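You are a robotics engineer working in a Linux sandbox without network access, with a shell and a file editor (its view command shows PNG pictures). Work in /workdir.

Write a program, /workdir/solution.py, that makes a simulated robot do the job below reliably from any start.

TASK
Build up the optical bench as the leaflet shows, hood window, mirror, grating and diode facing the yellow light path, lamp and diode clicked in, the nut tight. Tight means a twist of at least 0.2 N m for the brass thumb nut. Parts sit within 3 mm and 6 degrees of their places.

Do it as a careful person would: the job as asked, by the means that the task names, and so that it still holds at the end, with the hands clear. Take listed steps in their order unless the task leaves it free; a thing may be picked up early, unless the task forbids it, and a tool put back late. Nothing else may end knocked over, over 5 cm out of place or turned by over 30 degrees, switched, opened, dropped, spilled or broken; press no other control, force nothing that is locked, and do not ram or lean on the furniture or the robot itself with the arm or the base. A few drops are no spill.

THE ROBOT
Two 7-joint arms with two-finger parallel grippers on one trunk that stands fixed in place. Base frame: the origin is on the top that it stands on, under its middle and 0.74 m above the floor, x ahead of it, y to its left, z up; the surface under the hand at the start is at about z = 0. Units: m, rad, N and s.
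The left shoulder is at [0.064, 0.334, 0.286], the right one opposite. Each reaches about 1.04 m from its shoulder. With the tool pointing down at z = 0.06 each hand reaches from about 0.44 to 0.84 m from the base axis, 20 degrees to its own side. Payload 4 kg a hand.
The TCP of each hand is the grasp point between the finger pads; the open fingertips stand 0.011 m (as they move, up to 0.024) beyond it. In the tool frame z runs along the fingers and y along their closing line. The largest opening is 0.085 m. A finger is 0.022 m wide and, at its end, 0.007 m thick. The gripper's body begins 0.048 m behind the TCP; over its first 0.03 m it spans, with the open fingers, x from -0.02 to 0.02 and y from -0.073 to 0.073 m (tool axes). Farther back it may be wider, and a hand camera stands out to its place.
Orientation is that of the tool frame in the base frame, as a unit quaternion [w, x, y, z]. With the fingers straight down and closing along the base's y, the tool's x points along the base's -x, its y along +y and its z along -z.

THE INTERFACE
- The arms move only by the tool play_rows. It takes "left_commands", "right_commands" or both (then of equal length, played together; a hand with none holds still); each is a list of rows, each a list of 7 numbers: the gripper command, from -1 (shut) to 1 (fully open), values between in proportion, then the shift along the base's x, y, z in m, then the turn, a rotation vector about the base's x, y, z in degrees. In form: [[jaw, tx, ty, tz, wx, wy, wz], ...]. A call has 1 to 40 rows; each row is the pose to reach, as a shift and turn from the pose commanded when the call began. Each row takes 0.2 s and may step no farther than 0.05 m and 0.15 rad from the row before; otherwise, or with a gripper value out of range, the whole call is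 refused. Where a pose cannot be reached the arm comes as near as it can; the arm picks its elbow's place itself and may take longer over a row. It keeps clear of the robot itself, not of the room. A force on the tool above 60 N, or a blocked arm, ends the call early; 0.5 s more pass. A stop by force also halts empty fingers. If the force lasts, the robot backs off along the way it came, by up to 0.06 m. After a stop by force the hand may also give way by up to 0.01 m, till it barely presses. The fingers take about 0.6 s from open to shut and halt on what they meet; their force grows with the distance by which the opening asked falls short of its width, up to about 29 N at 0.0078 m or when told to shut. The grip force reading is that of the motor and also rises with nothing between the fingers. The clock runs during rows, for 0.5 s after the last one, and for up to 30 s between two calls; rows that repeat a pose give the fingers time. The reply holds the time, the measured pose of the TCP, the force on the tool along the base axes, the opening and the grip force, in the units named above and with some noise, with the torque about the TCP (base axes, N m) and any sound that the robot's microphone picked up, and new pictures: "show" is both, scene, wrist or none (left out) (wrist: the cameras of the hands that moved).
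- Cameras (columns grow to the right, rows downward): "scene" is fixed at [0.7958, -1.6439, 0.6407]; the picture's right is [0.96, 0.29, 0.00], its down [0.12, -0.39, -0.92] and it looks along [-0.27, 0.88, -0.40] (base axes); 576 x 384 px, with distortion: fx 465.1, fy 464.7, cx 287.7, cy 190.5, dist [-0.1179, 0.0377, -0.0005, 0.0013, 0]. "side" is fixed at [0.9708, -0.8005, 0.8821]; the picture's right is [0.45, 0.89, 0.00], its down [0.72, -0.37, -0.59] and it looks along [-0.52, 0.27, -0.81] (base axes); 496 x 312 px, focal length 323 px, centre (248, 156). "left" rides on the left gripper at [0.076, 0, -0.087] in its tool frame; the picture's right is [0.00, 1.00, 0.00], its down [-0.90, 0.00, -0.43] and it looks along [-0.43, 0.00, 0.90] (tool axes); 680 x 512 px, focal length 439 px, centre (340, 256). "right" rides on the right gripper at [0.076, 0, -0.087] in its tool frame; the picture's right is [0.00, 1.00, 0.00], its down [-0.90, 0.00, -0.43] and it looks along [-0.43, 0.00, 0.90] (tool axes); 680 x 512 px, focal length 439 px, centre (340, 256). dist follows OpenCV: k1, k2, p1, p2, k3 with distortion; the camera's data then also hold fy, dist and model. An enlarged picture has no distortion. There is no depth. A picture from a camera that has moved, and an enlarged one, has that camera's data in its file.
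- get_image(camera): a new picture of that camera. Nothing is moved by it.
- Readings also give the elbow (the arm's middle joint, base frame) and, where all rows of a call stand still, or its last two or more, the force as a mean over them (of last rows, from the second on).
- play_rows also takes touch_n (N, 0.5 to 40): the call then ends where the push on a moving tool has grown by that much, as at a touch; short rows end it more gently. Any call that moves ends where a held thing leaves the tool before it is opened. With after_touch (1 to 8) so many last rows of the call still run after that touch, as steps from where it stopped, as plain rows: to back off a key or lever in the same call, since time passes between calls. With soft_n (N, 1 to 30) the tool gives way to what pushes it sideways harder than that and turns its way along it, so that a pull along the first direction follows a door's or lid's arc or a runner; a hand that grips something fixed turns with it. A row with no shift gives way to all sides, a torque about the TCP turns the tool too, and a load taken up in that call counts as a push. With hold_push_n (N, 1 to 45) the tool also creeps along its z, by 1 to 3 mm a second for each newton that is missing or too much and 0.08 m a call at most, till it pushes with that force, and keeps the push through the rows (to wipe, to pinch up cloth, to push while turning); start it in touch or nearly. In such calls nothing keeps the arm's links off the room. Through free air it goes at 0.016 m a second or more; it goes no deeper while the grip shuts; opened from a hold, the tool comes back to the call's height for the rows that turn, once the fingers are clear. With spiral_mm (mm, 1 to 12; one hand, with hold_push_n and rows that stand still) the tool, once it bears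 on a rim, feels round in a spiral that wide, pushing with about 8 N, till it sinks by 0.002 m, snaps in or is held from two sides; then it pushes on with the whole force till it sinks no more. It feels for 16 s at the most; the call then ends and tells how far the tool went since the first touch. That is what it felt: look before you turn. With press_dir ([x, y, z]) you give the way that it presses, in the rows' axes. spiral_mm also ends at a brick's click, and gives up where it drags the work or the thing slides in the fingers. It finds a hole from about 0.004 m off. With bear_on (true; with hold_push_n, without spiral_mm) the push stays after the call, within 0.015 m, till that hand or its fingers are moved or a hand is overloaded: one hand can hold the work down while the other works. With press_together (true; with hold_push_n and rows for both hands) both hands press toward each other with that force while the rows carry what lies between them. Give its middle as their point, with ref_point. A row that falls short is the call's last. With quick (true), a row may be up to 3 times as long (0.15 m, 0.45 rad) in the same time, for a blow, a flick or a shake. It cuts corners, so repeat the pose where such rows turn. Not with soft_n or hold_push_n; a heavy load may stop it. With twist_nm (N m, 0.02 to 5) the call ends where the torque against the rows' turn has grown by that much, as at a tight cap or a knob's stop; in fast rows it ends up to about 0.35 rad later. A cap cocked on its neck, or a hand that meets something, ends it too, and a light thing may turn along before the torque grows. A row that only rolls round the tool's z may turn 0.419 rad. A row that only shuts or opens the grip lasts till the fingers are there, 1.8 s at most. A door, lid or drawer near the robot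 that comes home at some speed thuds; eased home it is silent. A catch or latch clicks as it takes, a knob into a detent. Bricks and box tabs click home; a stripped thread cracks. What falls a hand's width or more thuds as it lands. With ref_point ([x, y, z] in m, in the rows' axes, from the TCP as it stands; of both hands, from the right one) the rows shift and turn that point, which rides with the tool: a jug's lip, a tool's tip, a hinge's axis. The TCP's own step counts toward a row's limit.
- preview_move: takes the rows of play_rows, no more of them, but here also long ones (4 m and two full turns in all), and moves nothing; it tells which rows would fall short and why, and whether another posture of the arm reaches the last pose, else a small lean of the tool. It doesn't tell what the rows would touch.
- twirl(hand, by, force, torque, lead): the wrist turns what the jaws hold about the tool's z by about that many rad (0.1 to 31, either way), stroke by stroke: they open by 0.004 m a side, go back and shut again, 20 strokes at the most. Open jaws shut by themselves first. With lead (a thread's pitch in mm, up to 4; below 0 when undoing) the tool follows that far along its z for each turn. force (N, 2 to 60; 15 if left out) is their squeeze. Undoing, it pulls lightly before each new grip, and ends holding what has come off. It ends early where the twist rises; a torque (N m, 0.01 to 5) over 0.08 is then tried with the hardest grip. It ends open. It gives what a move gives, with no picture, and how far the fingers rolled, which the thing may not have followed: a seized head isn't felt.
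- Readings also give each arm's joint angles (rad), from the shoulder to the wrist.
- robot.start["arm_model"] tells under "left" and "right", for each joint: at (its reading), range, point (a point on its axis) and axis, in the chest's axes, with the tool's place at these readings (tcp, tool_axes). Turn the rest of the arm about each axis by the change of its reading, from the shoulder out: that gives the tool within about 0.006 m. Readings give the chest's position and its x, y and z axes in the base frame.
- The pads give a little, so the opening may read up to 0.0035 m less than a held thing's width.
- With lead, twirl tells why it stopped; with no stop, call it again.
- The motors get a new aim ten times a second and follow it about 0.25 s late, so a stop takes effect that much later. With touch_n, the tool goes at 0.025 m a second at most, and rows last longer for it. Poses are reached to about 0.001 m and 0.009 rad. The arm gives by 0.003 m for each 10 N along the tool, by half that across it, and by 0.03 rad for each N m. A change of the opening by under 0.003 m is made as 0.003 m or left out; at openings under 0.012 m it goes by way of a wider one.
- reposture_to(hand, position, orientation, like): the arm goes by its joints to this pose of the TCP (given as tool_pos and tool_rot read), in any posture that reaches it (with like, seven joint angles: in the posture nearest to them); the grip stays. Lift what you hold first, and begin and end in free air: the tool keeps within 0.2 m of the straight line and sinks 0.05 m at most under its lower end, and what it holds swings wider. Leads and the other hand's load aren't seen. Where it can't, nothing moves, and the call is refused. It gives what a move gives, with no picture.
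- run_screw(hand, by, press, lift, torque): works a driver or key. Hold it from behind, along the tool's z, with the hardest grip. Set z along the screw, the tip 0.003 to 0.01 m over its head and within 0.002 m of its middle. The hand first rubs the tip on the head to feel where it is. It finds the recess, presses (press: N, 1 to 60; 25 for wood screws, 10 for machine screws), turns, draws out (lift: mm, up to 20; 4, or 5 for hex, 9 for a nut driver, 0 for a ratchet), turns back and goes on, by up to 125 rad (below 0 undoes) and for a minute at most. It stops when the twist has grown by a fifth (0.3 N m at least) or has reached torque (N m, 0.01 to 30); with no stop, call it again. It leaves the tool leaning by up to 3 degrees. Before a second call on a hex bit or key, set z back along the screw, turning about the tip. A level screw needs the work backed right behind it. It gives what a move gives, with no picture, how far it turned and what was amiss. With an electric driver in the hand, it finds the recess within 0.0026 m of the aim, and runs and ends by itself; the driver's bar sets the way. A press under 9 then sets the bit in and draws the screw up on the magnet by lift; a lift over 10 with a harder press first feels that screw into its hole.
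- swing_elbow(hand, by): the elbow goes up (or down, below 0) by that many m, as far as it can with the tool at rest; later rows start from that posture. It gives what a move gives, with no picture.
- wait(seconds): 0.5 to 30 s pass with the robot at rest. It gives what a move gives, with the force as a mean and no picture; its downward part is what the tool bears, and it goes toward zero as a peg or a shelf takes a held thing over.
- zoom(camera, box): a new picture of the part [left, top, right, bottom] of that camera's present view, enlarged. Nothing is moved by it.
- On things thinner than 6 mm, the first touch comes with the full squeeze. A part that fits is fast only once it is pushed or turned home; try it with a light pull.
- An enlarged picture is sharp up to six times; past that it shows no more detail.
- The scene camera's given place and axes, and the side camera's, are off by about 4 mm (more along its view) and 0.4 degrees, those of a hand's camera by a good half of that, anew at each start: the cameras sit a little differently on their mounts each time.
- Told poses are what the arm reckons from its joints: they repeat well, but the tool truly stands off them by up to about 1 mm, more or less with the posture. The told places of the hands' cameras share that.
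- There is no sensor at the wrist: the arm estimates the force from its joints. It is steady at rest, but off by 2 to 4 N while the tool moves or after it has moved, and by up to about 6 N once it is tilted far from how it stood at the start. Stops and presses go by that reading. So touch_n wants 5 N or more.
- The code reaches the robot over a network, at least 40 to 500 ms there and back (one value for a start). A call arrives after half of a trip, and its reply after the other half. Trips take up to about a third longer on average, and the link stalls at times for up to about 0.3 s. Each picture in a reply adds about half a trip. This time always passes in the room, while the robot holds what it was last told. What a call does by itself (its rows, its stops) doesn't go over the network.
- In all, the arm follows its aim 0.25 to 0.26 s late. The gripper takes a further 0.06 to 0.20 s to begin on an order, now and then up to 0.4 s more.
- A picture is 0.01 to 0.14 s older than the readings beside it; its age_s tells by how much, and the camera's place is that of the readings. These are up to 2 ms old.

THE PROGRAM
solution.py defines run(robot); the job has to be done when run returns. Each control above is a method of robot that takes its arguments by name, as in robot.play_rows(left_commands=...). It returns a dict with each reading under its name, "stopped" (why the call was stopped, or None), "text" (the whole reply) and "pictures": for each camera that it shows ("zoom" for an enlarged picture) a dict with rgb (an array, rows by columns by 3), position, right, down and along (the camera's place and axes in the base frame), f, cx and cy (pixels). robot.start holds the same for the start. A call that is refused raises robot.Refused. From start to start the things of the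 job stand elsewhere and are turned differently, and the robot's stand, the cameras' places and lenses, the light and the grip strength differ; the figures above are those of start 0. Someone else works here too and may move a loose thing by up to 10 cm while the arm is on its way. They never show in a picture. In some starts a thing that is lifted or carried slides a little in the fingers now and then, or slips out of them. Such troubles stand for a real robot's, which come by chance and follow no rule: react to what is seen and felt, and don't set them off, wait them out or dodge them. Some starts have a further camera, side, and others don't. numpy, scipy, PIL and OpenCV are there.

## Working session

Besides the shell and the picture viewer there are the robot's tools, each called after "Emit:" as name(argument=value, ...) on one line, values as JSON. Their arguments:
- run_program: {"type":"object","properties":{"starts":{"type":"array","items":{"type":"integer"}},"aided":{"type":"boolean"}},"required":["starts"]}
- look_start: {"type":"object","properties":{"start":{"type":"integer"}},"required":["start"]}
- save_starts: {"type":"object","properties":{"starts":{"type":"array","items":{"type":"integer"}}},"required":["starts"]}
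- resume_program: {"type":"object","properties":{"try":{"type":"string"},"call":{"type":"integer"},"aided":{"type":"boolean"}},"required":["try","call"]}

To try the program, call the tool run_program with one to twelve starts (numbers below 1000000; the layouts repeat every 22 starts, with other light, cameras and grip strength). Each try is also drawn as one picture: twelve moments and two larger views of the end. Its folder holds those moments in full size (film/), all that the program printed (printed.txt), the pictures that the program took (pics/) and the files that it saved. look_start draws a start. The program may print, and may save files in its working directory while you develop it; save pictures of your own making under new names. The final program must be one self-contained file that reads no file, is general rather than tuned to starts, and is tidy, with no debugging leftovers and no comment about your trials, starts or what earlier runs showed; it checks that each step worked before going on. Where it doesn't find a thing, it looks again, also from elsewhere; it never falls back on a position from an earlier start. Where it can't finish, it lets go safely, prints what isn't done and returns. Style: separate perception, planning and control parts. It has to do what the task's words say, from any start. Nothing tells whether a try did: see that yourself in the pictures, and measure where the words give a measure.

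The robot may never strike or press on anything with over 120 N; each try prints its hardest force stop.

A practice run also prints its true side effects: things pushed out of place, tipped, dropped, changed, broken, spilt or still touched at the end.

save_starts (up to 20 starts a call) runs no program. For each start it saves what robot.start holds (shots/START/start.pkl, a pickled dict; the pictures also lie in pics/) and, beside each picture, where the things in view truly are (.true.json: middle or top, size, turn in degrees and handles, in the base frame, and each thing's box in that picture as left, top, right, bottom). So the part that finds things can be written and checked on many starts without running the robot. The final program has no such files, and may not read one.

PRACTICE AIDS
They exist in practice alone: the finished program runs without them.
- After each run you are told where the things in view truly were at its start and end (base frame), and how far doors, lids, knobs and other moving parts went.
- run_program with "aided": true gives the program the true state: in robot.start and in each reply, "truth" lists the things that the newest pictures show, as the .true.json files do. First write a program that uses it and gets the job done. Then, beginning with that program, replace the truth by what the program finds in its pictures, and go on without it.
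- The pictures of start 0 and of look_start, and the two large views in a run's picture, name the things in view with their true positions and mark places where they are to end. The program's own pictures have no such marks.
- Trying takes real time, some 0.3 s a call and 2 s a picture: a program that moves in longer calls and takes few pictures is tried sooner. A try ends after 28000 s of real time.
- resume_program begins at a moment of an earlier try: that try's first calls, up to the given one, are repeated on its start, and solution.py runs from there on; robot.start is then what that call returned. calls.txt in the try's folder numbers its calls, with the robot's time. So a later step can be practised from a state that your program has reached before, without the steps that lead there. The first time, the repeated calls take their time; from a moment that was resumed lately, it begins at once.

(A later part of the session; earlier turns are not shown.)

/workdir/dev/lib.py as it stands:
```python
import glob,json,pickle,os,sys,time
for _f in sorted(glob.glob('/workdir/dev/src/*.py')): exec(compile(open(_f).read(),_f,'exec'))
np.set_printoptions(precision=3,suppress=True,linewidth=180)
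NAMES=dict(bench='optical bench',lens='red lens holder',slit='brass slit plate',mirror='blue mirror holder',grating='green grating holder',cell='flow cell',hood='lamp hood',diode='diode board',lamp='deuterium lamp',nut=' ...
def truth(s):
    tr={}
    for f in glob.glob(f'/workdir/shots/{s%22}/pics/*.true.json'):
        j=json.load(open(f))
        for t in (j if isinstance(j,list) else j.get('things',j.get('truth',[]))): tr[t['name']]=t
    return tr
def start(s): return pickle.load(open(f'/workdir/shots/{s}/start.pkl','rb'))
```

```bash
cd /workdir; cat dev/src/38_scene.py dev/src/50_arm.py; cat dev/off.py; cat dev/log.py
```

```text
def information(R, shifts, turns):
    """The information matrix of a motion with these spreads along and about the axes R."""
    axes = np.kron(np.eye(2), R)
    return axes @ np.diag(1 / np.array([*shifts, *turns]) ** 2) @ axes.T


def settle_depth(T, expected, place, eye, loose):
    """Moves a pose along the line of sight, of which one view tells little.

    The spot that is expected at a place is taken to be there, or to have moved along the loose ones of the base axes.
    """
    ray, slip = unit(place - eye), carry(T @ inverse(expected), place[None])[0] - place
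    weights = ray / (0.5 * MM + 2 * np.linalg.norm(cross(slip, ray)) * loose) ** 2
    return shifted(T, -ray * (weights @ slip) / (weights @ ray + 1 / (4 * MM) ** 2))


CLOSE = np.array([3, 2, 1.3, 0.8, 0.5, 0.4]) * MM


class Scene:
    """What is known of the things on the table.

    lost:    the places round which parts of unknown pose were last
    unsure:  the parts that lie on their faces, so that it can't be seen which way up they are
    fast:    the parts that have been clicked in or screwed down
    """

    def __init__(self, centre):
        self.bench, self.caddies, self.relief = None, [], Relief(centre)
        self.poses, self.lost, self.unsure, self.fast = {}, {}, set(), set()

    def things(self, but=None):
        """The known things as (shape, pose)."""
        bench = [] if self.bench is None else [(BENCH, self.bench)]
        return bench + self.caddies + [(part.shape, T) for part, T in self.poses.items() if part is not but]

    def middle(self, part):
        return carry(self.poses[part], part.shape.middle[None])[0]

    def is_over_bench(self, place, margin=0.0):
        return (np.abs(carry(inverse(self.bench), place[None])[0, :2]) - margin < (0.115, 0.068)).all()

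    def misfit(self, part):
        """The shift of a part's middle from its seat, in the seat's frame, and the angle by which it is turned."""
        T = inverse(self.bench @ part.seat) @ self.poses[part]
        angle = np.arccos(np.clip(T[2, 2], -1, 1)) if part.is_round else angle_between(rot(T), rot(part.twins)).min()
        return carry(T, part.shape.middle[None])[0] - part.shape.middle, angle

    def is_seated(self, part, degrees=4.5):
        if part not in self.poses:
            return False
        shift, angle = self.misfit(part)
        return np.linalg.norm(shift) < 2.2 * MM and angle < np.radians(degrees)

    def is_started(self, part):
        """Whether a part stands in or on its seat, if not all the way down."""
        if part not in self.poses:
            return False
        shift, angle = self.misfit(part)
        return np.hypot(*shift[:2]) < 4 * MM and abs(shift[2]) < part.entry - 2.5 * MM and angle < np.radians(12)

    def carve(self, views):
        for view in views:
            self.relief.carve(view, self.things())

    def take_stock(self, views, parts, centre, span):
        """Looks for parts in the views, and clears the space that these see through."""
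        self.carve(views)
        for part in parts:
            self.find(part, views, centre, span)
        self.carve(views)

    def renew(self, views, parts):
        """Maps the table anew from views of all of it.  Parts that are still where they were need no search."""
        centre = pos(self.bench) + PLATE * MM * Z
        self.relief, self.caddies = Relief(centre), find_caddies(views, centre)
        for part in list(self.poses):
            if not (self.is_started(part) or self.follow(part, best_views(views, self.middle(part), 0.04))):
                del self.poses[part]
        self.take_stock(views, [part for part in parts if part not in self.poses], centre, 0.52)

    def has_changed(self, views):
        """Whether the views show that the bench or a caddy is no longer where it was."""
        others = [(part.shape, T) for part, T in self.poses.items()]
        plates = [(BENCH, self.bench), *self.caddies]
        supports = (edge_support(shape, T[None], views, 1.2 * MM, others) for shape, T in plates)
        return any(due > 0.5 and found < 0.2 * due for found, due in supports)

    def find(self, part, views, centre, span):
        """Looks for a part in the views, within a span of the centre and in its seat; tells whether it is found."""
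        self.poses.pop(part, None)
        known, best = self.things(), part.enough
        places = likely_places(part.labels, views, centre, span, known)
        places = places[np.argsort(np.arange(len(places)) + 8 * self.relief.under(places, self.relief.bulky))]
        for k, place in enumerate([carry(self.bench @ part.seat, part.shape.middle[None])[0], *places[:16]]):
            chosen = best_views(views, place, 0.04 if k else 0.09)
            if len(chosen) < 2:
                continue
            T, worth = (search(part, guesses(part, place, chosen, PLATE * MM * self.is_over_bench(place)), chosen, known)
                        if k else self.seat_fits(part, chosen, known, 0.8 * MM))
            credit = worth[0] - overflow(part, T[0], chosen, known) if worth[0] > best else 0
            if credit > best:
                best, self.poses[part] = credit, T[0]
            if best > 1.4 * part.enough and k:
                break
        self.unsure.discard(part)
        if part in self.poses and part in (MIRROR, GRATING) and self.poses[part][2, 0] < -0.7:
            self.unsure.add(part)
        return part in self.poses

    def seat_fits(self, part, views, known, slack):
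        """Fits of a part that stands upright in or over its seat, any way round, and their merits, the best first."""
        count = 12 if part is HOOD else 1 + (len(part.twins) == 1)
        seats = self.bench @ part.seat @ pose(about(2, np.arange(count) * 2 * np.pi / count))
        seats = shifted(seats[:, None], np.outer(np.arange(0, min(part.entry, 0.012), 2 * MM), Z)).reshape(-1, 4, 4)
        prior = seats, information(np.eye(3), (MM, MM, 4 * MM), (1, 1, 0.3))
        T = fit(part.shape, seats, views, CLOSE[1:], known, freedom=UPRIGHT, prior=prior)
        worth = merit(part.shape, T, views, known, slack)
        return T[np.argsort(-worth)], -np.sort(-worth)

    def follow(self, part, views, any_way=False):
        """Fits a part anew in close views, if asked also other ways round; tells whether it is still about where it was."""
        known, rng, expected = self.things(but=part), np.random.default_rng(3), self.poses[part]
        starts = np.concatenate([expected[None], jittered(part.shape, np.tile(expected, (11, 1, 1)), 2 * MM, rng)])
        prior, slacks = (expected, information(np.eye(3), [2.5 * MM] * 3, [0.12] * 3)), (0.8, 0.6, 0.5 + 0.2 * any_way)
        T = fit(part.shape, starts, views, CLOSE[:4], known, prior=prior)
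        fits = [(0.03, *refine(part, distinct(part, T, 8, 0.03), views, known, slacks))]
        if any_way:
            fits.append((0, *refine(part, search(part, expected[None], views, known)[0][:3], views, known, slacks)))
        if len(views) > 1 and np.hypot(*self.misfit(part)[0][:2]) < 0.012:
            fits.append((0.5 if part in self.fast else 0.12, *self.seat_fits(part, views, known, slacks[-1] * MM)))
        _, (T, *_), (worth, *_) = max(fits, key=lambda result: result[0] + result[2][0])
        if worth < (1.1 if len(views) == 1 else 0.8) * part.enough:
            return False
        is_vague = len(views) == 1 and not is_flat(part.shape, T)
        self.poses[part] = settle_depth(T, expected, self.middle(part), pos(views[0].T), X + Y) if is_vague else T
        return True

    def lose(self, part, place):
        """Notes that a part is only known to be somewhere round a place."""
        self.poses.pop(part, None)
        self.lost[part] = np.array([place[0], place[1], 0.015])

    def follow_held(self, part, tool, grip, view):
        """The tool's pose in the frame of the part that it holds; None if the view doesn't show it there."""
        shape, expected, known = part.shape, tool @ inverse(grip), self.things(but=part)
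        pivot = pos(tool) + 0.016 * rot(tool)[:, 2]
        moves = grid([0, -0.15, 0.15, -0.35, 0.35], [0, -4 * MM, 4 * MM], [0, -4 * MM, 4 * MM])
        starts = shifted(turned(expected, moves[:, :1] * rot(tool)[:, 1], pivot), moves[:, 1:] @ rot(tool)[:, ::2].T)
        prior = expected, information(rot(tool), (4 * MM, 0.4 * MM, 4 * MM), (0.03, 0.25, 0.05))
        free = fit(shape, distinct(part, fit(shape, starts, [view], CLOSE[:3], known, 2, prior=prior), 20, 0.03),
                   [view], CLOSE[2:], known, prior=prior)
        T = np.concatenate([fit(shape, starts[:9], [view], CLOSE, known, freedom=np.eye(6)[:, :3], prior=prior), free])
        worth = merit(shape, T, [view], known, 0.5 * MM) * np.where(np.arange(len(T)) < 9, 1.1, 1)
        worth -= 3 * np.linalg.norm(carry(T, shape.corners) - carry(expected, shape.corners), axis=-1).mean(1)
        if worth.max() < 0.5 * part.enough:
            return None
        return inverse(settle_depth(T[worth.argmax()], expected, pivot, pos(view.T), Z)) @ tool

    def follow_bench(self, views):
        """Fits the bench anew in close views; tells whether it is still about where it was."""
        others = [(part.shape, T) for part, T in self.poses.items()]
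        prior = self.bench, information(np.eye(3), (3 * MM, 3 * MM, 0.5 * MM), (1, 1, 0.02))
        starts = shifted(self.bench, grid([0, -3 * MM, 3 * MM], [0, -3 * MM, 3 * MM], [0]))
        T = fit(BENCH, starts, views, CLOSE[1:], others, freedom=UPRIGHT, prior=prior)
        found, due = edge_support(BENCH, T, views, 0.5 * MM, others)
        share = found / (due + 0.02)
        if share.max() > 0.3:
            self.move_bench(T[share.argmax()])
        return share.max() > 0.3

    def find_bench_again(self, views):
        """Looks for the bench in views of the whole table; tells whether it is found."""
        close = best_views(views, pos(self.bench), 0.1)
        if close and self.follow_bench(close):
            return True
        share, bench = max(map(find_bench, views), key=lambda found: found[0], default=(0, None))
        if share > 0.2:
            self.move_bench(fit(BENCH, bench[None], views, CLOSE, freedom=FLAT)[0])
        return share > 0.2

    def move_bench(self, T):
        for part in self.poses:
            if self.is_over_bench(self.middle(part)):
                self.poses[part] = T @ inverse(self.bench) @ self.poses[part]
        self.bench = T

    def gaps(self, centres, radii, but=None, table=True, doubt=0.0):
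        """How far balls stand off the table and off all that stands on it.  The relief may be too large by the doubt."""
        shape, centres = centres.shape[:-1], centres.reshape(-1, 3)
        radii = np.broadcast_to(radii, shape).ravel()
        gaps = np.minimum(centres[:, 2] if table else 1.0, self.relief.under(centres, self.relief.walls))
        near = np.flatnonzero(centres[:, 2] < Relief.TOP + 0.1)
        gaps[near] = np.minimum(gaps[near], self.relief.field.at(centres[near]) + doubt)
        low = np.flatnonzero(centres[:, 2] - radii < 0.12)
        for thing, T in self.things(but):
            offsets = centres[low] - carry(T, thing.middle[None])
            near = low[dot(offsets, offsets) < (thing.reach + radii[low] + 0.03) ** 2]
            gaps[near] = np.minimum(gaps[near], thing.field.at((centres[near] - pos(T)) @ rot(T)))
        return (gaps - radii).reshape(shape)


# ======================================================================================
# Control
# ======================================================================================

SIDES = ("left", "right")


class Trouble(Exception):
    """A step did not work out; the job looks again and retries."""


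class Arm:
    """One arm with its gripper and camera."""

    def __init__(self, robot, side):
        self.robot, self.side, self.limb = robot, side, Limb(side)
        self.camera = Camera(robot.start["pictures"][side])
        self.clicks, self.has_dropped = 0, False
        self.note(robot.start)
        self.asked, self.first_view = Hand.WIDEST, self.view(robot.start["pictures"][side])

    def note(self, reply):
        w, *xyz = reply[self.side + "_tool_rot"]
        self.T = pose(Rotation.from_quat([*xyz, w]).as_matrix(), reply[self.side + "_tool_pos"])
        self.q = np.array(reply[self.side + "_joint angles"])
        self.opening, self.force = max(reply[self.side + "_grip_width"], 0.0), np.array(reply[self.side + "_contact_force"])
        self.stopped = reply.get("stopped")
        self.clicks += bool(re.search("heard:.*(snap|click)", reply.get("text") or ""))
        self.has_dropped |= "left the tool" in (self.stopped or "")

    def call(self, name, **arguments):
        """Calls one of the robot's controls; tells whether it ran to its end."""
        try:
            self.note(getattr(self.robot, name)(**arguments))
        except self.robot.Refused as refusal:
            raise Trouble(f"the robot refused {name}: {refusal}") from None
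        return not self.stopped

    def play(self, poses, origin=None, **options):
        """Goes through the tool poses, one for each row.  The origin is the commanded pose, if the arm has given way."""
        poses, origin = np.asarray(poses), self.T if origin is None else origin
        jaws = np.full(len(poses), np.clip(2 * self.asked / Hand.WIDEST - 1, -1, 1))
        rows = np.column_stack([jaws, pos(poses) - pos(origin), np.degrees(spin_of(rot(poses) @ rot(origin).T))])
        return self.call("play_rows", **{self.side + "_commands": rows.tolist()}, **options)

    def move(self, T, step=0.015, **options):
        """Goes straight to a tool pose, in rows of about this length."""
        rows = max(np.linalg.norm(pos(T) - pos(self.T)) / step, angle_between(rot(T), rot(self.T)) / 0.06)
        rows = int(np.clip(np.ceil(rows), 1, 39))
        return self.play(blend(self.T, T, np.append(np.arange(1, rows + 1) / rows, 1)), **options)

    def rise(self, height):
        if height > self.T[2, 3] + 5 * MM:
            self.move(shifted(self.T, (height - self.T[2, 3]) * Z), 0.02)

    def grip(self, opening):
        self.asked, self.has_dropped = min(opening, Hand.WIDEST), False
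        self.play([self.T] * 2)

    def reposture(self, q, enough=0.012):
        """Takes the joints straight to a posture; if the robot won't, the tool takes the same way in rows."""
        T = self.limb.tool(q)
        *xyz, w = Rotation.from_matrix(rot(T)).as_quat().tolist()
        for _ in range(3):
            try:
                self.call("reposture_to", hand=self.side, position=pos(T).tolist(), orientation=[w, *xyz], like=q.tolist())
            except Trouble:
                rows = self.limb.tool(self.limb.between(self.q, q))
                all(self.play(piece) for piece in np.array_split(rows, len(rows) // 40 + 1))
            if self.stopped or apart(self.T, T) < 0.012:
                break
        if self.stopped or apart(self.T, T) > enough:
            raise Trouble(self.stopped or "a move fell short")

    def press(self, force):
        """Pushes straight down ever harder, up to a force or a click, and eases off; tells whether it has clicked.

        The commanded pose goes on below the true one, the way that the arm gives.
        """
        start, origin, clicks = self.T, self.T, self.clicks
        for depth in np.arange(3, 19, 2) * MM:
            goal = shifted(start, -depth * (Z + start[2, 2] * rot(start)[:, 2]) / 2)
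            origin = goal if self.play([blend(origin, goal, 0.5), goal, goal], origin) else self.T
            if self.stopped or self.clicks > clicks or self.force[2] > force or start[2, 3] - self.T[2, 3] > 6 * MM:
                break
        self.play(blend(origin, shifted(self.T, 0.3 * MM * Z), [0.5, 1, 1]), origin)
        return self.clicks > clicks

    def view(self, picture):
        return self.camera.view(picture, self.T, self.opening, self.limb.links(self.q))

    def look(self, target=None, radius=0.0):
        """A picture from the hand, enlarged to a ball round the target if one is given."""
        camera = self.camera
        reach = np.inf if target is None else radius * camera.f / np.linalg.norm(target - pos(self.T @ camera.mount))
        if reach > 0.48 * camera.size[1]:
            return self.view(self.robot.get_image(camera=self.side)["pictures"][self.side])
        half = camera.size / camera.size[1] * max(reach, camera.size[1] / 12)
        middle = np.clip(camera.pixels(self.T, target[None])[0][0], half, camera.size - half)
        box = np.concatenate([middle - half, middle + half]).round().astype(int)
        return self.view(self.robot.zoom(camera=self.side, box=box.tolist())["pictures"]["zoom"])
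exec(open('/workdir/dev/data.py').read())
exec(open('/workdir/dev/log.py').read().replace("_LOG=None","_LOG=sys.stdout").replace("os.makedirs('dbg',exist_ok=True); cv2.imwrite('dbg/","os.makedirs('/tmp/dbg',exist_ok=True); cv2.imwrite('/tmp/dbg/"))
_dump=lambda *a,**k:None
print=_print
def relief_map(sc,marks=(),k=5,out='/tmp/a.png'):
    rel=sc.relief; h=rel.heights
    im=cv2.applyColorMap(np.uint8(np.clip(np.sqrt(h/0.29),0,1)*255),cv2.COLORMAP_TURBO); im[h==0]=(235,235,235); im[(h==0)&(rel.table>0)]=(200,230,200); im[rel.walls==0]=(0,0,60)
    im=cv2.resize(im,None,fx=k,fy=k,interpolation=cv2.INTER_NEAREST)
    px=lambda P:(((P[...,:2]-rel.origin[:2])/rel.CELL+.5)*k)[...,::-1].round().astype(np.int32)
    for shape,T in sc.things(): cv2.polylines(im,[cv2.convexHull(px(carry(T,shape.corners)))],True,(0,0,0),1)
    for p in marks: cv2.circle(im,tuple(px(np.asarray(p))),4,(255,0,255),-1)
    return im[::-1,::-1]
# ---- development only: records replies and logs what the job does
import pickle,time,os,traceback,resource
np.set_printoptions(precision=2,suppress=True,linewidth=200)
_LOG=None; _CLOCK=[0,0]
def log(*a):
    print('[%d]'%_CLOCK[1],*a,file=_LOG,flush=True)
def _pack(r):
    r=dict(r)
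    if r.get('pictures'): r['pictures']={k:{**p,'rgb':cv2.imencode('.png',np.ascontiguousarray(p['rgb']),[cv2.IMWRITE_PNG_COMPRESSION,1])[1]} for k,p in r['pictures'].items()}
    return r
def _unpack(r):
    if r.get('pictures'): r['pictures']={k:{**p,'rgb':cv2.imdecode(p['rgb'],1)} for k,p in r['pictures'].items()}
    return r
def _records(path):
    with open(path,'rb') as f:
        while True:
            try: yield pickle.load(f)
            except EOFError: return
class Ended(BaseException): pass
class Recorder:
    def __init__(self,robot):
        self.robot,self.n,self.Refused,self.start,self.out=robot,0,robot.Refused,robot.start,open('record.pkl','wb')
        pickle.dump(('start',{},_pack(self.start)),self.out)
    def __getattr__(self,name):
        def call(**kw):
            self.n+=1
            try: r=getattr(self.robot,name)(**kw)
            except self.Refused as e: r=str(e)
            pickle.dump((name,kw,r if isinstance(r,str) else _pack(r)),self.out); self.out.flush()
            if isinstance(r,str): log('REFUSED',name,r); raise self.Refused(r)
            _CLOCK[:]=r.get('clock',_CLOCK[0]),self.n
            return r
        return call
def _wrap(cls,name,after=None,before=None):
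    f=getattr(cls,name)
    def g(self,*a,**k):
        if before: before(self,*a,**k)
        t=time.process_time(); r=f(self,*a,**k)
        if after: after(self,r,time.process_time()-t,*a,**k)
        return r
    g.__wrapped__=getattr(f,'__wrapped__',f); setattr(cls,name,g)
mm=lambda v:np.round(np.asarray(v)*1e3,1)
def _delta(part,A,B):
    return '%s %.1fdeg'%(mm(carry(B,part.shape.middle[None])[0]-carry(A,part.shape.middle[None])[0]),np.degrees(np.arccos(min(1,A[:3,2]@B[:3,2])) if part.is_round else angle_between(rot(A),rot(B))))
_M=[0]; _merit=merit
def merit(*a,**k):
    r=_merit(*a,**k); _M[0]=r.max(); return r
_es=edge_support
def edge_support(shape,*a,**k):
    f,d=_es(shape,*a,**k)
    if shape is BENCH: _M[0]=(f/(d+.02)).max()
    return f,d
_old={}
def _move(self,r,t,T,step=0,**o):
    if o or not r: log('  move',' '.join('%s=%s'%(k[:5],v) for k,v in o.items()),'off',mm(pos(self.T)-pos(T)),'F',self.force,'w%.1f'%(self.opening*1e3),(self.stopped or '').split('): ')[-1][:30])
_wrap(Arm,'move',_move)
def _note(self,r,t,reply):
    self.text=reply.get('text') or ''; _PR.append(self.force[2]); del _PR[:-12]
    extra=[l for l in self.text.split('\n') if l.strip() and not any(l.startswith(k) for k in ('left_','right_','chest','clock'))]
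    if extra and _CLOCK[1] and any(w in self.text.lower() for w in ('sound','hear','click','thud','rolled','turned','short','left the','spiral')): log('  TEXT',' | '.join(extra)[:400])
_wrap(Arm,'note',_note)
_wrap(Arm,'grip',lambda s,r,t,o:log('  grip %.1f -> %.1f'%(o*1e3,s.opening*1e3),'F',s.force))
_PR=[]
_wrap(Arm,'press',lambda s,r,t,f:log('  press',r,'went',mm(pos(s.T)-pos(_old['P'])),'F',[float(x) for x in _PR]),lambda s,f:(_old.update(P=s.T),_PR.clear()))
_wrap(Scene,'find',lambda s,r,t,part,*a:log('find',part.name,r and (mm(s.middle(part)),s.poses[part][2,:3]),'%.1fs'%t))
_wrap(Scene,'follow',lambda s,r,t,part,v,any_way=False:log(' review' if any_way else ' follow',part.name,r,'m%.2f'%_merit(part.shape,s.poses[part][None],v,s.things(part),.5*MM)[0] if v else '',_delta(part,_old['T'],s.poses[part]),'low %.1f'%(1e3*lowest(part.shape,s.poses[part])),_misfit(s,part)),lambda s,part,*a,**k:_old.update(T=s.poses[part]))
def _misfit(s,part):
    d,a=s.misfit(part); return 'misfit %s %.1f'%(mm(d),np.degrees(a)) if np.linalg.norm(d)<.02 else ''
for _n in ('resurvey','search','inspect','tighten','push_home','make_room','audit','advance','wind','free_hand'): _wrap(Job,_n,None,lambda s,*a,_n=_n,**k:log('==',_n,*[x.name for x in a if isinstance(x,Part)],'t%.0f'%_CLOCK[0]))
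_wrap(Planner,'arrival',lambda s,r,t,*a:r is None and log('  no arrival'))
_wrap(Scene,'has_changed',lambda s,r,t,*a:r and log('  CHANGED'))
def _held(s,r,t,part,tool,grip,view):
    log(' held',part.name,'m%.2f'%_M[0],'NONE' if r is None else '%s rot %s'%(mm(carry(inverse(r),part.shape.middle[None])[0]-carry(inverse(grip),part.shape.middle[None])[0]),np.degrees(spin_of(rot(r).T@rot(grip))).round(1)))
_wrap(Scene,'follow_held',_held)
_wrap(Scene,'follow_bench',lambda s,r,t,*a:log(' bench',r,'s%.2f'%_M[0],mm(pos(s.bench)-pos(_old['B'])),'%.2fdeg'%np.degrees(spin_of(rot(s.bench)@rot(_old['B']).T)[2]),'z%.1f'%(s.bench[2,3]*1e3)),lambda s,*a:_old.update(B=s.bench))
_wrap(Planner,'choose_grasp',lambda s,r,t,part,*a:log('grasp',part.name,r and 'w%.0f sp%.0f cost %.1f tilt %.0f/%.0f%s'%(r.width*1e3,r.spare*1e3,r.cost,np.degrees(tilt_of(r.tool)),np.degrees(tilt_of(inverse(s.scene.poses[part])@r.tool)),' PINCH'*r.is_pinch),'%.1fs'%t))
_wrap(Planner,'choose_place',lambda s,r,t,part,grip,*a:log('place',part.name,r and ('seat' if r[1] else 'rest %s at %s'%(r[0][2,:3],mm(pos(r[0]))),'tilt %.0f'%np.degrees(tilt_of(r[0]@grip))),'%.1fs'%t))
_wrap(Planner,'route',lambda s,r,t,*a:r is None and log('  no route'))
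_wrap(Job,'go',lambda s,r,t,goal,*a:log('  go q',s.arm.q,'room %.2f off %.1f t%.0f'%(s.arm.limb.room(s.arm.q),apart(s.arm.T,goal)*1e3,_CLOCK[0])))
def _overlay(name,view,things,others=()):
    im=cv2.resize(view.rgb,None,fx=1.5,fy=1.5,interpolation=cv2.INTER_CUBIC)
    for shape,T in things:
        t=Trace(shape,T[None],view,.5*MM,others)
        for p,s in zip((t.uv+.5)*1.5-.5,t.support): cv2.circle(im,(int(p[0]*4),int(p[1]*4)),7,(0,255,0) if s>.3 else (255,160,0) if s>.12 else (255,0,0),-1,cv2.LINE_AA,2)
    os.makedirs('dbg',exist_ok=True); cv2.imwrite('dbg/%03d_%s.jpg'%(_CLOCK[1],name),im[...,::-1])
VIEWS={}
_wrap(Scene,'follow',lambda s,r,t,part,views,any_way=False:[_overlay(('review%d'%k if any_way else 'follow_'+part.name),v,[(part.shape,s.poses[part])],s.things(part)) for k,v in enumerate(views[:3 if any_way else 1])])
_wrap(Scene,'follow_held',lambda s,r,t,part,tool,grip,view:_overlay('held',view,[(part.shape,tool@inverse(grip if r is None else r))]))
_JOB=[]
_wrap(Job,'__init__',lambda s,r,t,*a:_JOB.append(s))
def _dump(*a,**k):
    job=_JOB[-1]; sc=job.scene
    if sc is None or sc.bench is None: return
    names=lambda v:{p.name for p in v}; rel=sc.relief; os.makedirs('state',exist_ok=True)
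    pickle.dump(dict(side=job.arm.side,camera=dict(vars(job.arm.camera)),asked=job.arm.asked,idle=job.idle_balls,held=job.held and job.held.name,grip=job.grip,width=job.width,
        sets={k:names(v) for k,v in vars(job).items() if isinstance(v,set)},unsure=names(sc.unsure),fast=names(sc.fast),lost={p.name:v for p,v in sc.lost.items()},failures=job.failures,bench=sc.bench,caddies=[(CADDIES.index(a),T) for a,T in sc.caddies],poses={p.name:T for p,T in sc.poses.items()},
        centre=rel.origin+(rel.SPAN,rel.SPAN,0),solid=np.packbits(rel.solid),on_table=rel.on_table,on_floor=rel.on_floor),open('state/%03d.pkl'%_CLOCK[1],'wb'))
_wrap(Arm,'look',_dump); _wrap(Job,'advance',None,_dump)
def restore(robot,run,n):
    '''The job as it was at call n (or the last saved state before it), and the last view.'''
    recs=_records(f'/workdir/runs/{run}/record.pkl'); first=_unpack(next(recs)[2]); view=None
    class R: start=first
    job=Job(R); k=max(k for k in (int(f[:-4]) for f in os.listdir(f'/workdir/runs/{run}/state')) if k<=n)
    d=pickle.load(open(f'/workdir/runs/{run}/state/{k:03d}.pkl','rb')); by={p.name:p for p in PARTS}
    job.arm=arm=[a for a in job.arms if a.side==d['side']][0]; vars(arm.camera).update(d['camera']); arm.asked=d['asked']; job.idle_balls=d['idle']
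    job.held,job.grip,job.width=by.get(d['held']),d['grip'],d['width']
    job.done={by[x] for x in d['sets']['done']}
    job.start_scene(d['centre']); sc=job.scene; sc.fast={by[x] for x in d.get('fast',d['sets'].get('fast'))}; sc.unsure={by[x] for x in d['unsure']}; sc.bench=d['bench']; sc.caddies=[(CADDIES[a],T) for a,T in d['caddies']]; sc.poses={by[x]:T for x,T in d['poses'].items()}
    sc.lost={by[x]:v for x,v in d.get('lost',{}).items()}; job.failures=d.get('failures',[])
    rel=sc.relief; rel.solid=np.unpackbits(d['solid'])[:rel.solid.size].reshape(rel.solid.shape)>0; rel.on_table,rel.on_floor=d['on_table'],d['on_floor']
    for i,(name,kw,r) in enumerate(recs,1):
        if i>n: break
        if isinstance(r,str): continue
        if name in('zoom','get_image'):
            if i==k: view=arm.view(list(_unpack(r)['pictures'].values())[0])
        elif arm.side+'_tool_pos' in r: Arm.note.__wrapped__(arm,r)
    for a in job.arms: a.robot=robot
    _CLOCK[:]=0,n
    return job,view
_att=Job.attempt
def _attempt(self,step,*a):
    def traced(*a):
        try: step(*a)
        except Trouble: raise
        except Exception: log('BUG',traceback.format_exc()); raise
    return _att(self,traced,*a)
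Job.attempt=_attempt
_pl=Arm.play
def _play(self,poses,origin=None,**o):
    r=_pl(self,poses,origin,**o)
    if 'twist_nm' in o: log('  stroke','left %.2f'%angle_between(rot(self.T),rot(poses[-1])),'F',self.force,'w%.1f'%(self.opening*1e3),re.findall(self.side+'_ft_torque: (.*)',self.text),(self.stopped or '')[:70])
    return r
Arm.play=_play
_print=print
def print(*a,**k):
    if 'file' not in k and _LOG: log('PRINT',*a)
    _print(*a,**k)
def run(robot):
    global _LOG
    _LOG=open('log.txt','w'); t=time.time()
    try: main(Recorder(robot))
    except Exception: log(traceback.format_exc()); _print(traceback.format_exc()[-600:])
    _print('sim %.0fs real %.0fs cpu %.0fs %dMB'%(_CLOCK[0],time.time()-t,time.process_time(),resource.getrusage(0).ru_maxrss/1024))
def main(robot): Job(robot).run()
```

```bash
cd /workdir; ls runs/025_start53 | head -20; head -60 runs/025_start53/log.txt | cut -c1-200; cat /tmp/cal.py; cat dev/data.py
```

```text
calls.txt
dbg
film
film.png
log.txt
pics
printed.txt
record.pkl
solution.py
state
[29] find lens (array([ 383.5, -545.6,   22.8]), array([-0.02,  0.02, -1.  ])) 3.2s
[29] find mirror (array([ 675. , -690.2,   31.2]), array([0.02, 0.01, 1.  ])) 1.1s
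[29] find grating (array([ 595.1, -765.4,   18.3]), array([0.02, 0.01, 1.  ])) 1.2s
[29] find diode (array([ 763.3, -830.6,   10.3]), array([ 0.98,  0.17, -0.14])) 1.1s
[29] find slit (array([ 421.3, -425.9,   30.2]), array([-0.06,  0.01,  1.  ])) 1.3s
[29] find nut (array([ 675.6, -840.3,   11.8]), array([-0.78, -0.04,  0.62])) 0.9s
[29] find hood (array([ 341.2, -326.5,   43.1]), array([-0.  , -0.02,  1.  ])) 4.5s
[29] find cell (array([ 740.6, -736.6,   25. ]), array([-0., -0.,  1.])) 1.2s
[29] find lamp (array([ 442.8, -349. ,   13. ]), array([-1.,  0.,  0.])) 0.9s
[29] == advance lamp t73
[29] grasp lamp w26 sp9 cost 5.9 tilt 30/60 0.0s
[30]   grip 35.0 -> 35.2 F [-0.3  0.7 -0.8]
[32]   go q [-0.54  0.64 -0.01  1.93 -0.61  0.9  -0.67] room 0.57 off 0.9 t106
[33]  follow lamp True m0.56 [ 3.  -2.  -0.1] 7.1deg low 0.4 
[33] grasp lamp w26 sp9 cost 5.2 tilt 34/60 0.1s
[35]   move touch=10 off [ 0.6  0.3 -0.1] F [ 2.3 -1.1 -0.2] w35.2 
[36]   move touch=8 off [-0.1 -0.2  0. ] F [ 3.4 -0.7  1. ] w35.2 
[37]   grip 0.0 -> 25.6 F [ 3.2 -0.5  1.4]
[39]  held lamp m0.36 [ 0.  -0.2  0.2] rot [0. 0. 0.]
[39] place lamp ('seat', 'tilt 60') 0.0s
[41]   go q [-1.01  1.06 -0.03  1.48 -1.1   1.22  2.49] room 0.46 off 1.3 t133
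[42]  held lamp m0.26 [-8.8  0.4  4.3] rot [-0.4  8.4 -1.6]
[42]  bench True s0.68 [-3.   0.1 -0.1] -0.36deg z-0.1
[43]   move touch=10 off [ 0.3  1.  -0.5] F [ 1.3 -0.7  0.4] w25.6 
[44]  held lamp m0.28 [-13.9   0.8   9.4] rot [-0.  0.  0.]
[44]  bench True s0.50 [0.1 0.2 0. ] 0.11deg z-0.1
[45]   move touch=10 off [-0.3  0.4  0. ] F [2.4 0.3 1.6] w25.6 
[46]  held lamp m0.41 [-10.3   0.1   4.8] rot [-0.8 -4.5 -2.7]
[46]  bench True s0.44 [ 0.2 -0.8 -0.2] 0.30deg z-0.3
[47]   move touch=10 off [-0.2 -0.1 -0.1] F [ 2.4 -0.1  1.7] w25.6 
[48]  held lamp m0.42 [ 0.   0.3 -7.8] rot [ -1.  -10.1  -3.8]
[48]  bench True s0.48 [-2. -2.  0.] -0.70deg z-0.3
[49]   move touch=10 off [ 0.5 -0.5 -0.1] F [ 2.8 -0.4  0.6] w25.6 
[51]   move touch=8 off [ 0.1  0.1 -0. ] F [ 3.3 -0.8  2.3] w25.6 
[58]   press False went [ 2.5  1.6 -7.1] F [2.2, 1.7, 1.1, 0.4, 2.0, 1.1, 1.0]
[59]   grip 35.0 -> 35.2 F [ 2.8 -1.6  1.8]
[61]  bench True s0.34 [2.4 3.  0.2] -0.02deg z-0.1
[61]  follow lamp False m-0.11 [0. 0. 0.] 0.0deg low 9.9 misfit [-3.   1.2 -5.6] 0.2
[61] == inspect lamp t164
[62]   grip 85.2 -> 85.2 F [ 3.2 -0.3  2.1]
[68]  bench True s0.57 [-0.5  0.6 -0.2] 0.40deg z-0.3
[68]  review lamp True m0.22 [ 1.6  0.1 -1.7] 0.2deg low 8.0 misfit [-4.   2.5 -7.3] 0.0
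[68] PRINT Trying again: the lamp does not sit right.
[68] == free_hand t178
[68] == advance lamp t178
[68] grasp lamp w26 sp9 cost 3.6 tilt 0/0 0.3s
[69]   grip 35.0 -> 34.4 F [2.3 1.  1.8]
[70]   go q [-0.48  0.78 -0.    1.31  0.    1.05  0.91] room 0.90 off 1.0 t188
[71]  follow lamp True m0.19 [-1.1  1.5  0.2] 7.3deg low 7.9 misfit [-4.7  0.8 -7.1] 7.3
[71] grasp lamp w26 sp9 cost 3.0 tilt 7/0 0.4s
[73]   move touch=10 off [-0.6 -0.3 -0.5] F [-0.1 -0.4 -0.7] w34.4 
[74]   move touch=8 off [ 0.6  0.9 -0.4] F [ 0.   0.1 -0.1] w34.4 
[75]   grip 0.0 -> 0.0 F [ 0.7  1.4 -0.9]
[76]   grip 35.0 -> 34.8 F [ 0.7  1.4 -0.8]
[77] == inspect lamp t203
[78]   grip 85.2 -> 85.2 F [ 1.3  0.2 -0.7]
[84]  bench True s0.56 [0.8 0.6 0.6] 0.20deg z0.3
[84]  review lamp True m0.25 [-4.4  2.3 -3.1] 9.8deg low 5.7 misfit [ -4.3  -4.1 -10.2] 16.0
[84] PRINT Trying again: the fingers did not get hold of the lamp.
[84] == free_hand t215
import pickle,glob,os,numpy as np
from scipy.spatial.transform import Rotation
np.set_printoptions(precision=2,suppress=True,linewidth=200)
for r in sorted(glob.glob('/workdir/runs/0*/state')):
    fs=sorted(os.listdir(r),key=lambda f:int(f[:-4]))
    if len(fs)<30: continue
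    d=pickle.load(open(r+'/'+fs[0],'rb')); c=d['camera']
    print(r.split('/')[3],d['side'][0],c['error'][:3,3]*1e3,np.degrees(Rotation.from_matrix(c['error'][:3,:3]).as_rotvec()),'bz %.1f'%(d['bench'][2,3]*1e3),'f %.0f'%c['f'])
exec(open('/workdir/dev/lib.py').read())
def survey(s):
    f=sorted(glob.glob(f'/workdir/runs/0[01]?_start{s}/survey.pkl'))[-1]
    d=pickle.load(open(f,'rb'))
    cam=Camera(d['views'][0]); cam.shift,cam.turn=d['shift'],d['turn']
    return d['side'],cam,[View(cam,v,v['told'],[(hand_for(v['opening']).shape,pose(cam.turn@rot(v['told']),pos(v['told'])+cam.shift)@inverse(Camera.MOUNT))]) for v in d['views']]
def tile(imgs,cols,width,out):
    h=int(width*imgs[0].shape[0]/imgs[0].shape[1])
    ims=[cv2.resize(np.ascontiguousarray(i if i.ndim==3 else np.dstack([i]*3)).astype(np.uint8),(width,h),interpolation=cv2.INTER_AREA if i.shape[1]>width else cv2.INTER_NEAREST) for i in imgs]
    while len(ims)%cols: ims.append(np.zeros_like(ims[0]))
    cv2.imwrite(out,np.vstack([np.hstack(ims[i:i+cols]) for i in range(0,len(ims),cols)])[...,::-1])
def calibrated(s):
    side,cam,vs=survey(s)
    f=f'/workdir/dev/cal/{s}.pkl'
    if not os.path.exists(f):
        os.makedirs('/workdir/dev/cal',exist_ok=True)
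        B=max((find_bench(v) for v in vs[:2]),key=lambda r:r[0])[1]
        B=calibrate(cam,vs,B,np.array([4,4,3,3,2,2,1,1,.7,.5,.5,.4])*MM)
        pickle.dump((cam.error,B),open(f,'wb'))
    cam.error,B=pickle.load(open(f,'rb'))
    return side,cam,vs,B
PAL=np.array([(150,220,170),(90,60,40),(220,190,130),(0,0,0),(255,255,255),(255,0,0),(0,0,255),(0,140,0),(255,200,0),(255,120,200),(128,128,128)],np.uint8)
def ready(s):
    side,cam,vs,B=calibrated(s); cam.balance(vs[1 if s==15 else 0],B); return side,cam,vs,B
def draw(shape,T,v,others=(),slack=.8*MM,size=320,reach=None,marks=True):
    c=carry(T,shape.middle[None]); uv,d=v.project(c); r=(reach or shape.reach*1.3)*v.f/d[0]; k=size/(2*r)
    A=np.array([[k,0,size/2-k*uv[0,0]],[0,k,size/2-k*uv[0,1]]])
    im=cv2.warpAffine(v.rgb,A,(size,size),flags=cv2.INTER_CUBIC)
    if marks:
        t=Trace(shape,T[None],v,slack,others)
        for p,s in zip(t.uv*k+A[:,2],t.support): cv2.circle(im,(int(p[0]*4),int(p[1]*4)),4,(0,255,0) if s>.3 else (255,160,0) if s>.12 else (255,0,0),-1,cv2.LINE_AA,2)
    return im

def scene_of(s,again=False):
    side,cam,vs,B=ready(s); f=f'/workdir/dev/cal/scene{s}.pkl'
    sc=Scene(pos(B)); sc.bench=B
    if again or not os.path.exists(f):
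        sc.caddies=find_caddies(vs,pos(B))
        for v in vs: sc.relief.carve(v,sc.things())
        for part in (LENS,MIRROR,GRATING,DIODE,SLIT,NUT,HOOD,CELL,LAMP): sc.find(part,vs,pos(B),.52)
        pickle.dump(([(CADDIES.index(a),T) for a,T in sc.caddies],{p.name:T for p,T in sc.poses.items()}),open(f,'wb'))
    cad,ps=pickle.load(open(f,'rb')); sc.caddies=[(CADDIES[a],T) for a,T in cad]; sc.poses={p:ps[p.name] for p in PARTS if p.name in ps}
    for v in vs: sc.relief.carve(v,sc.things())
    return side,cam,vs,sc
```

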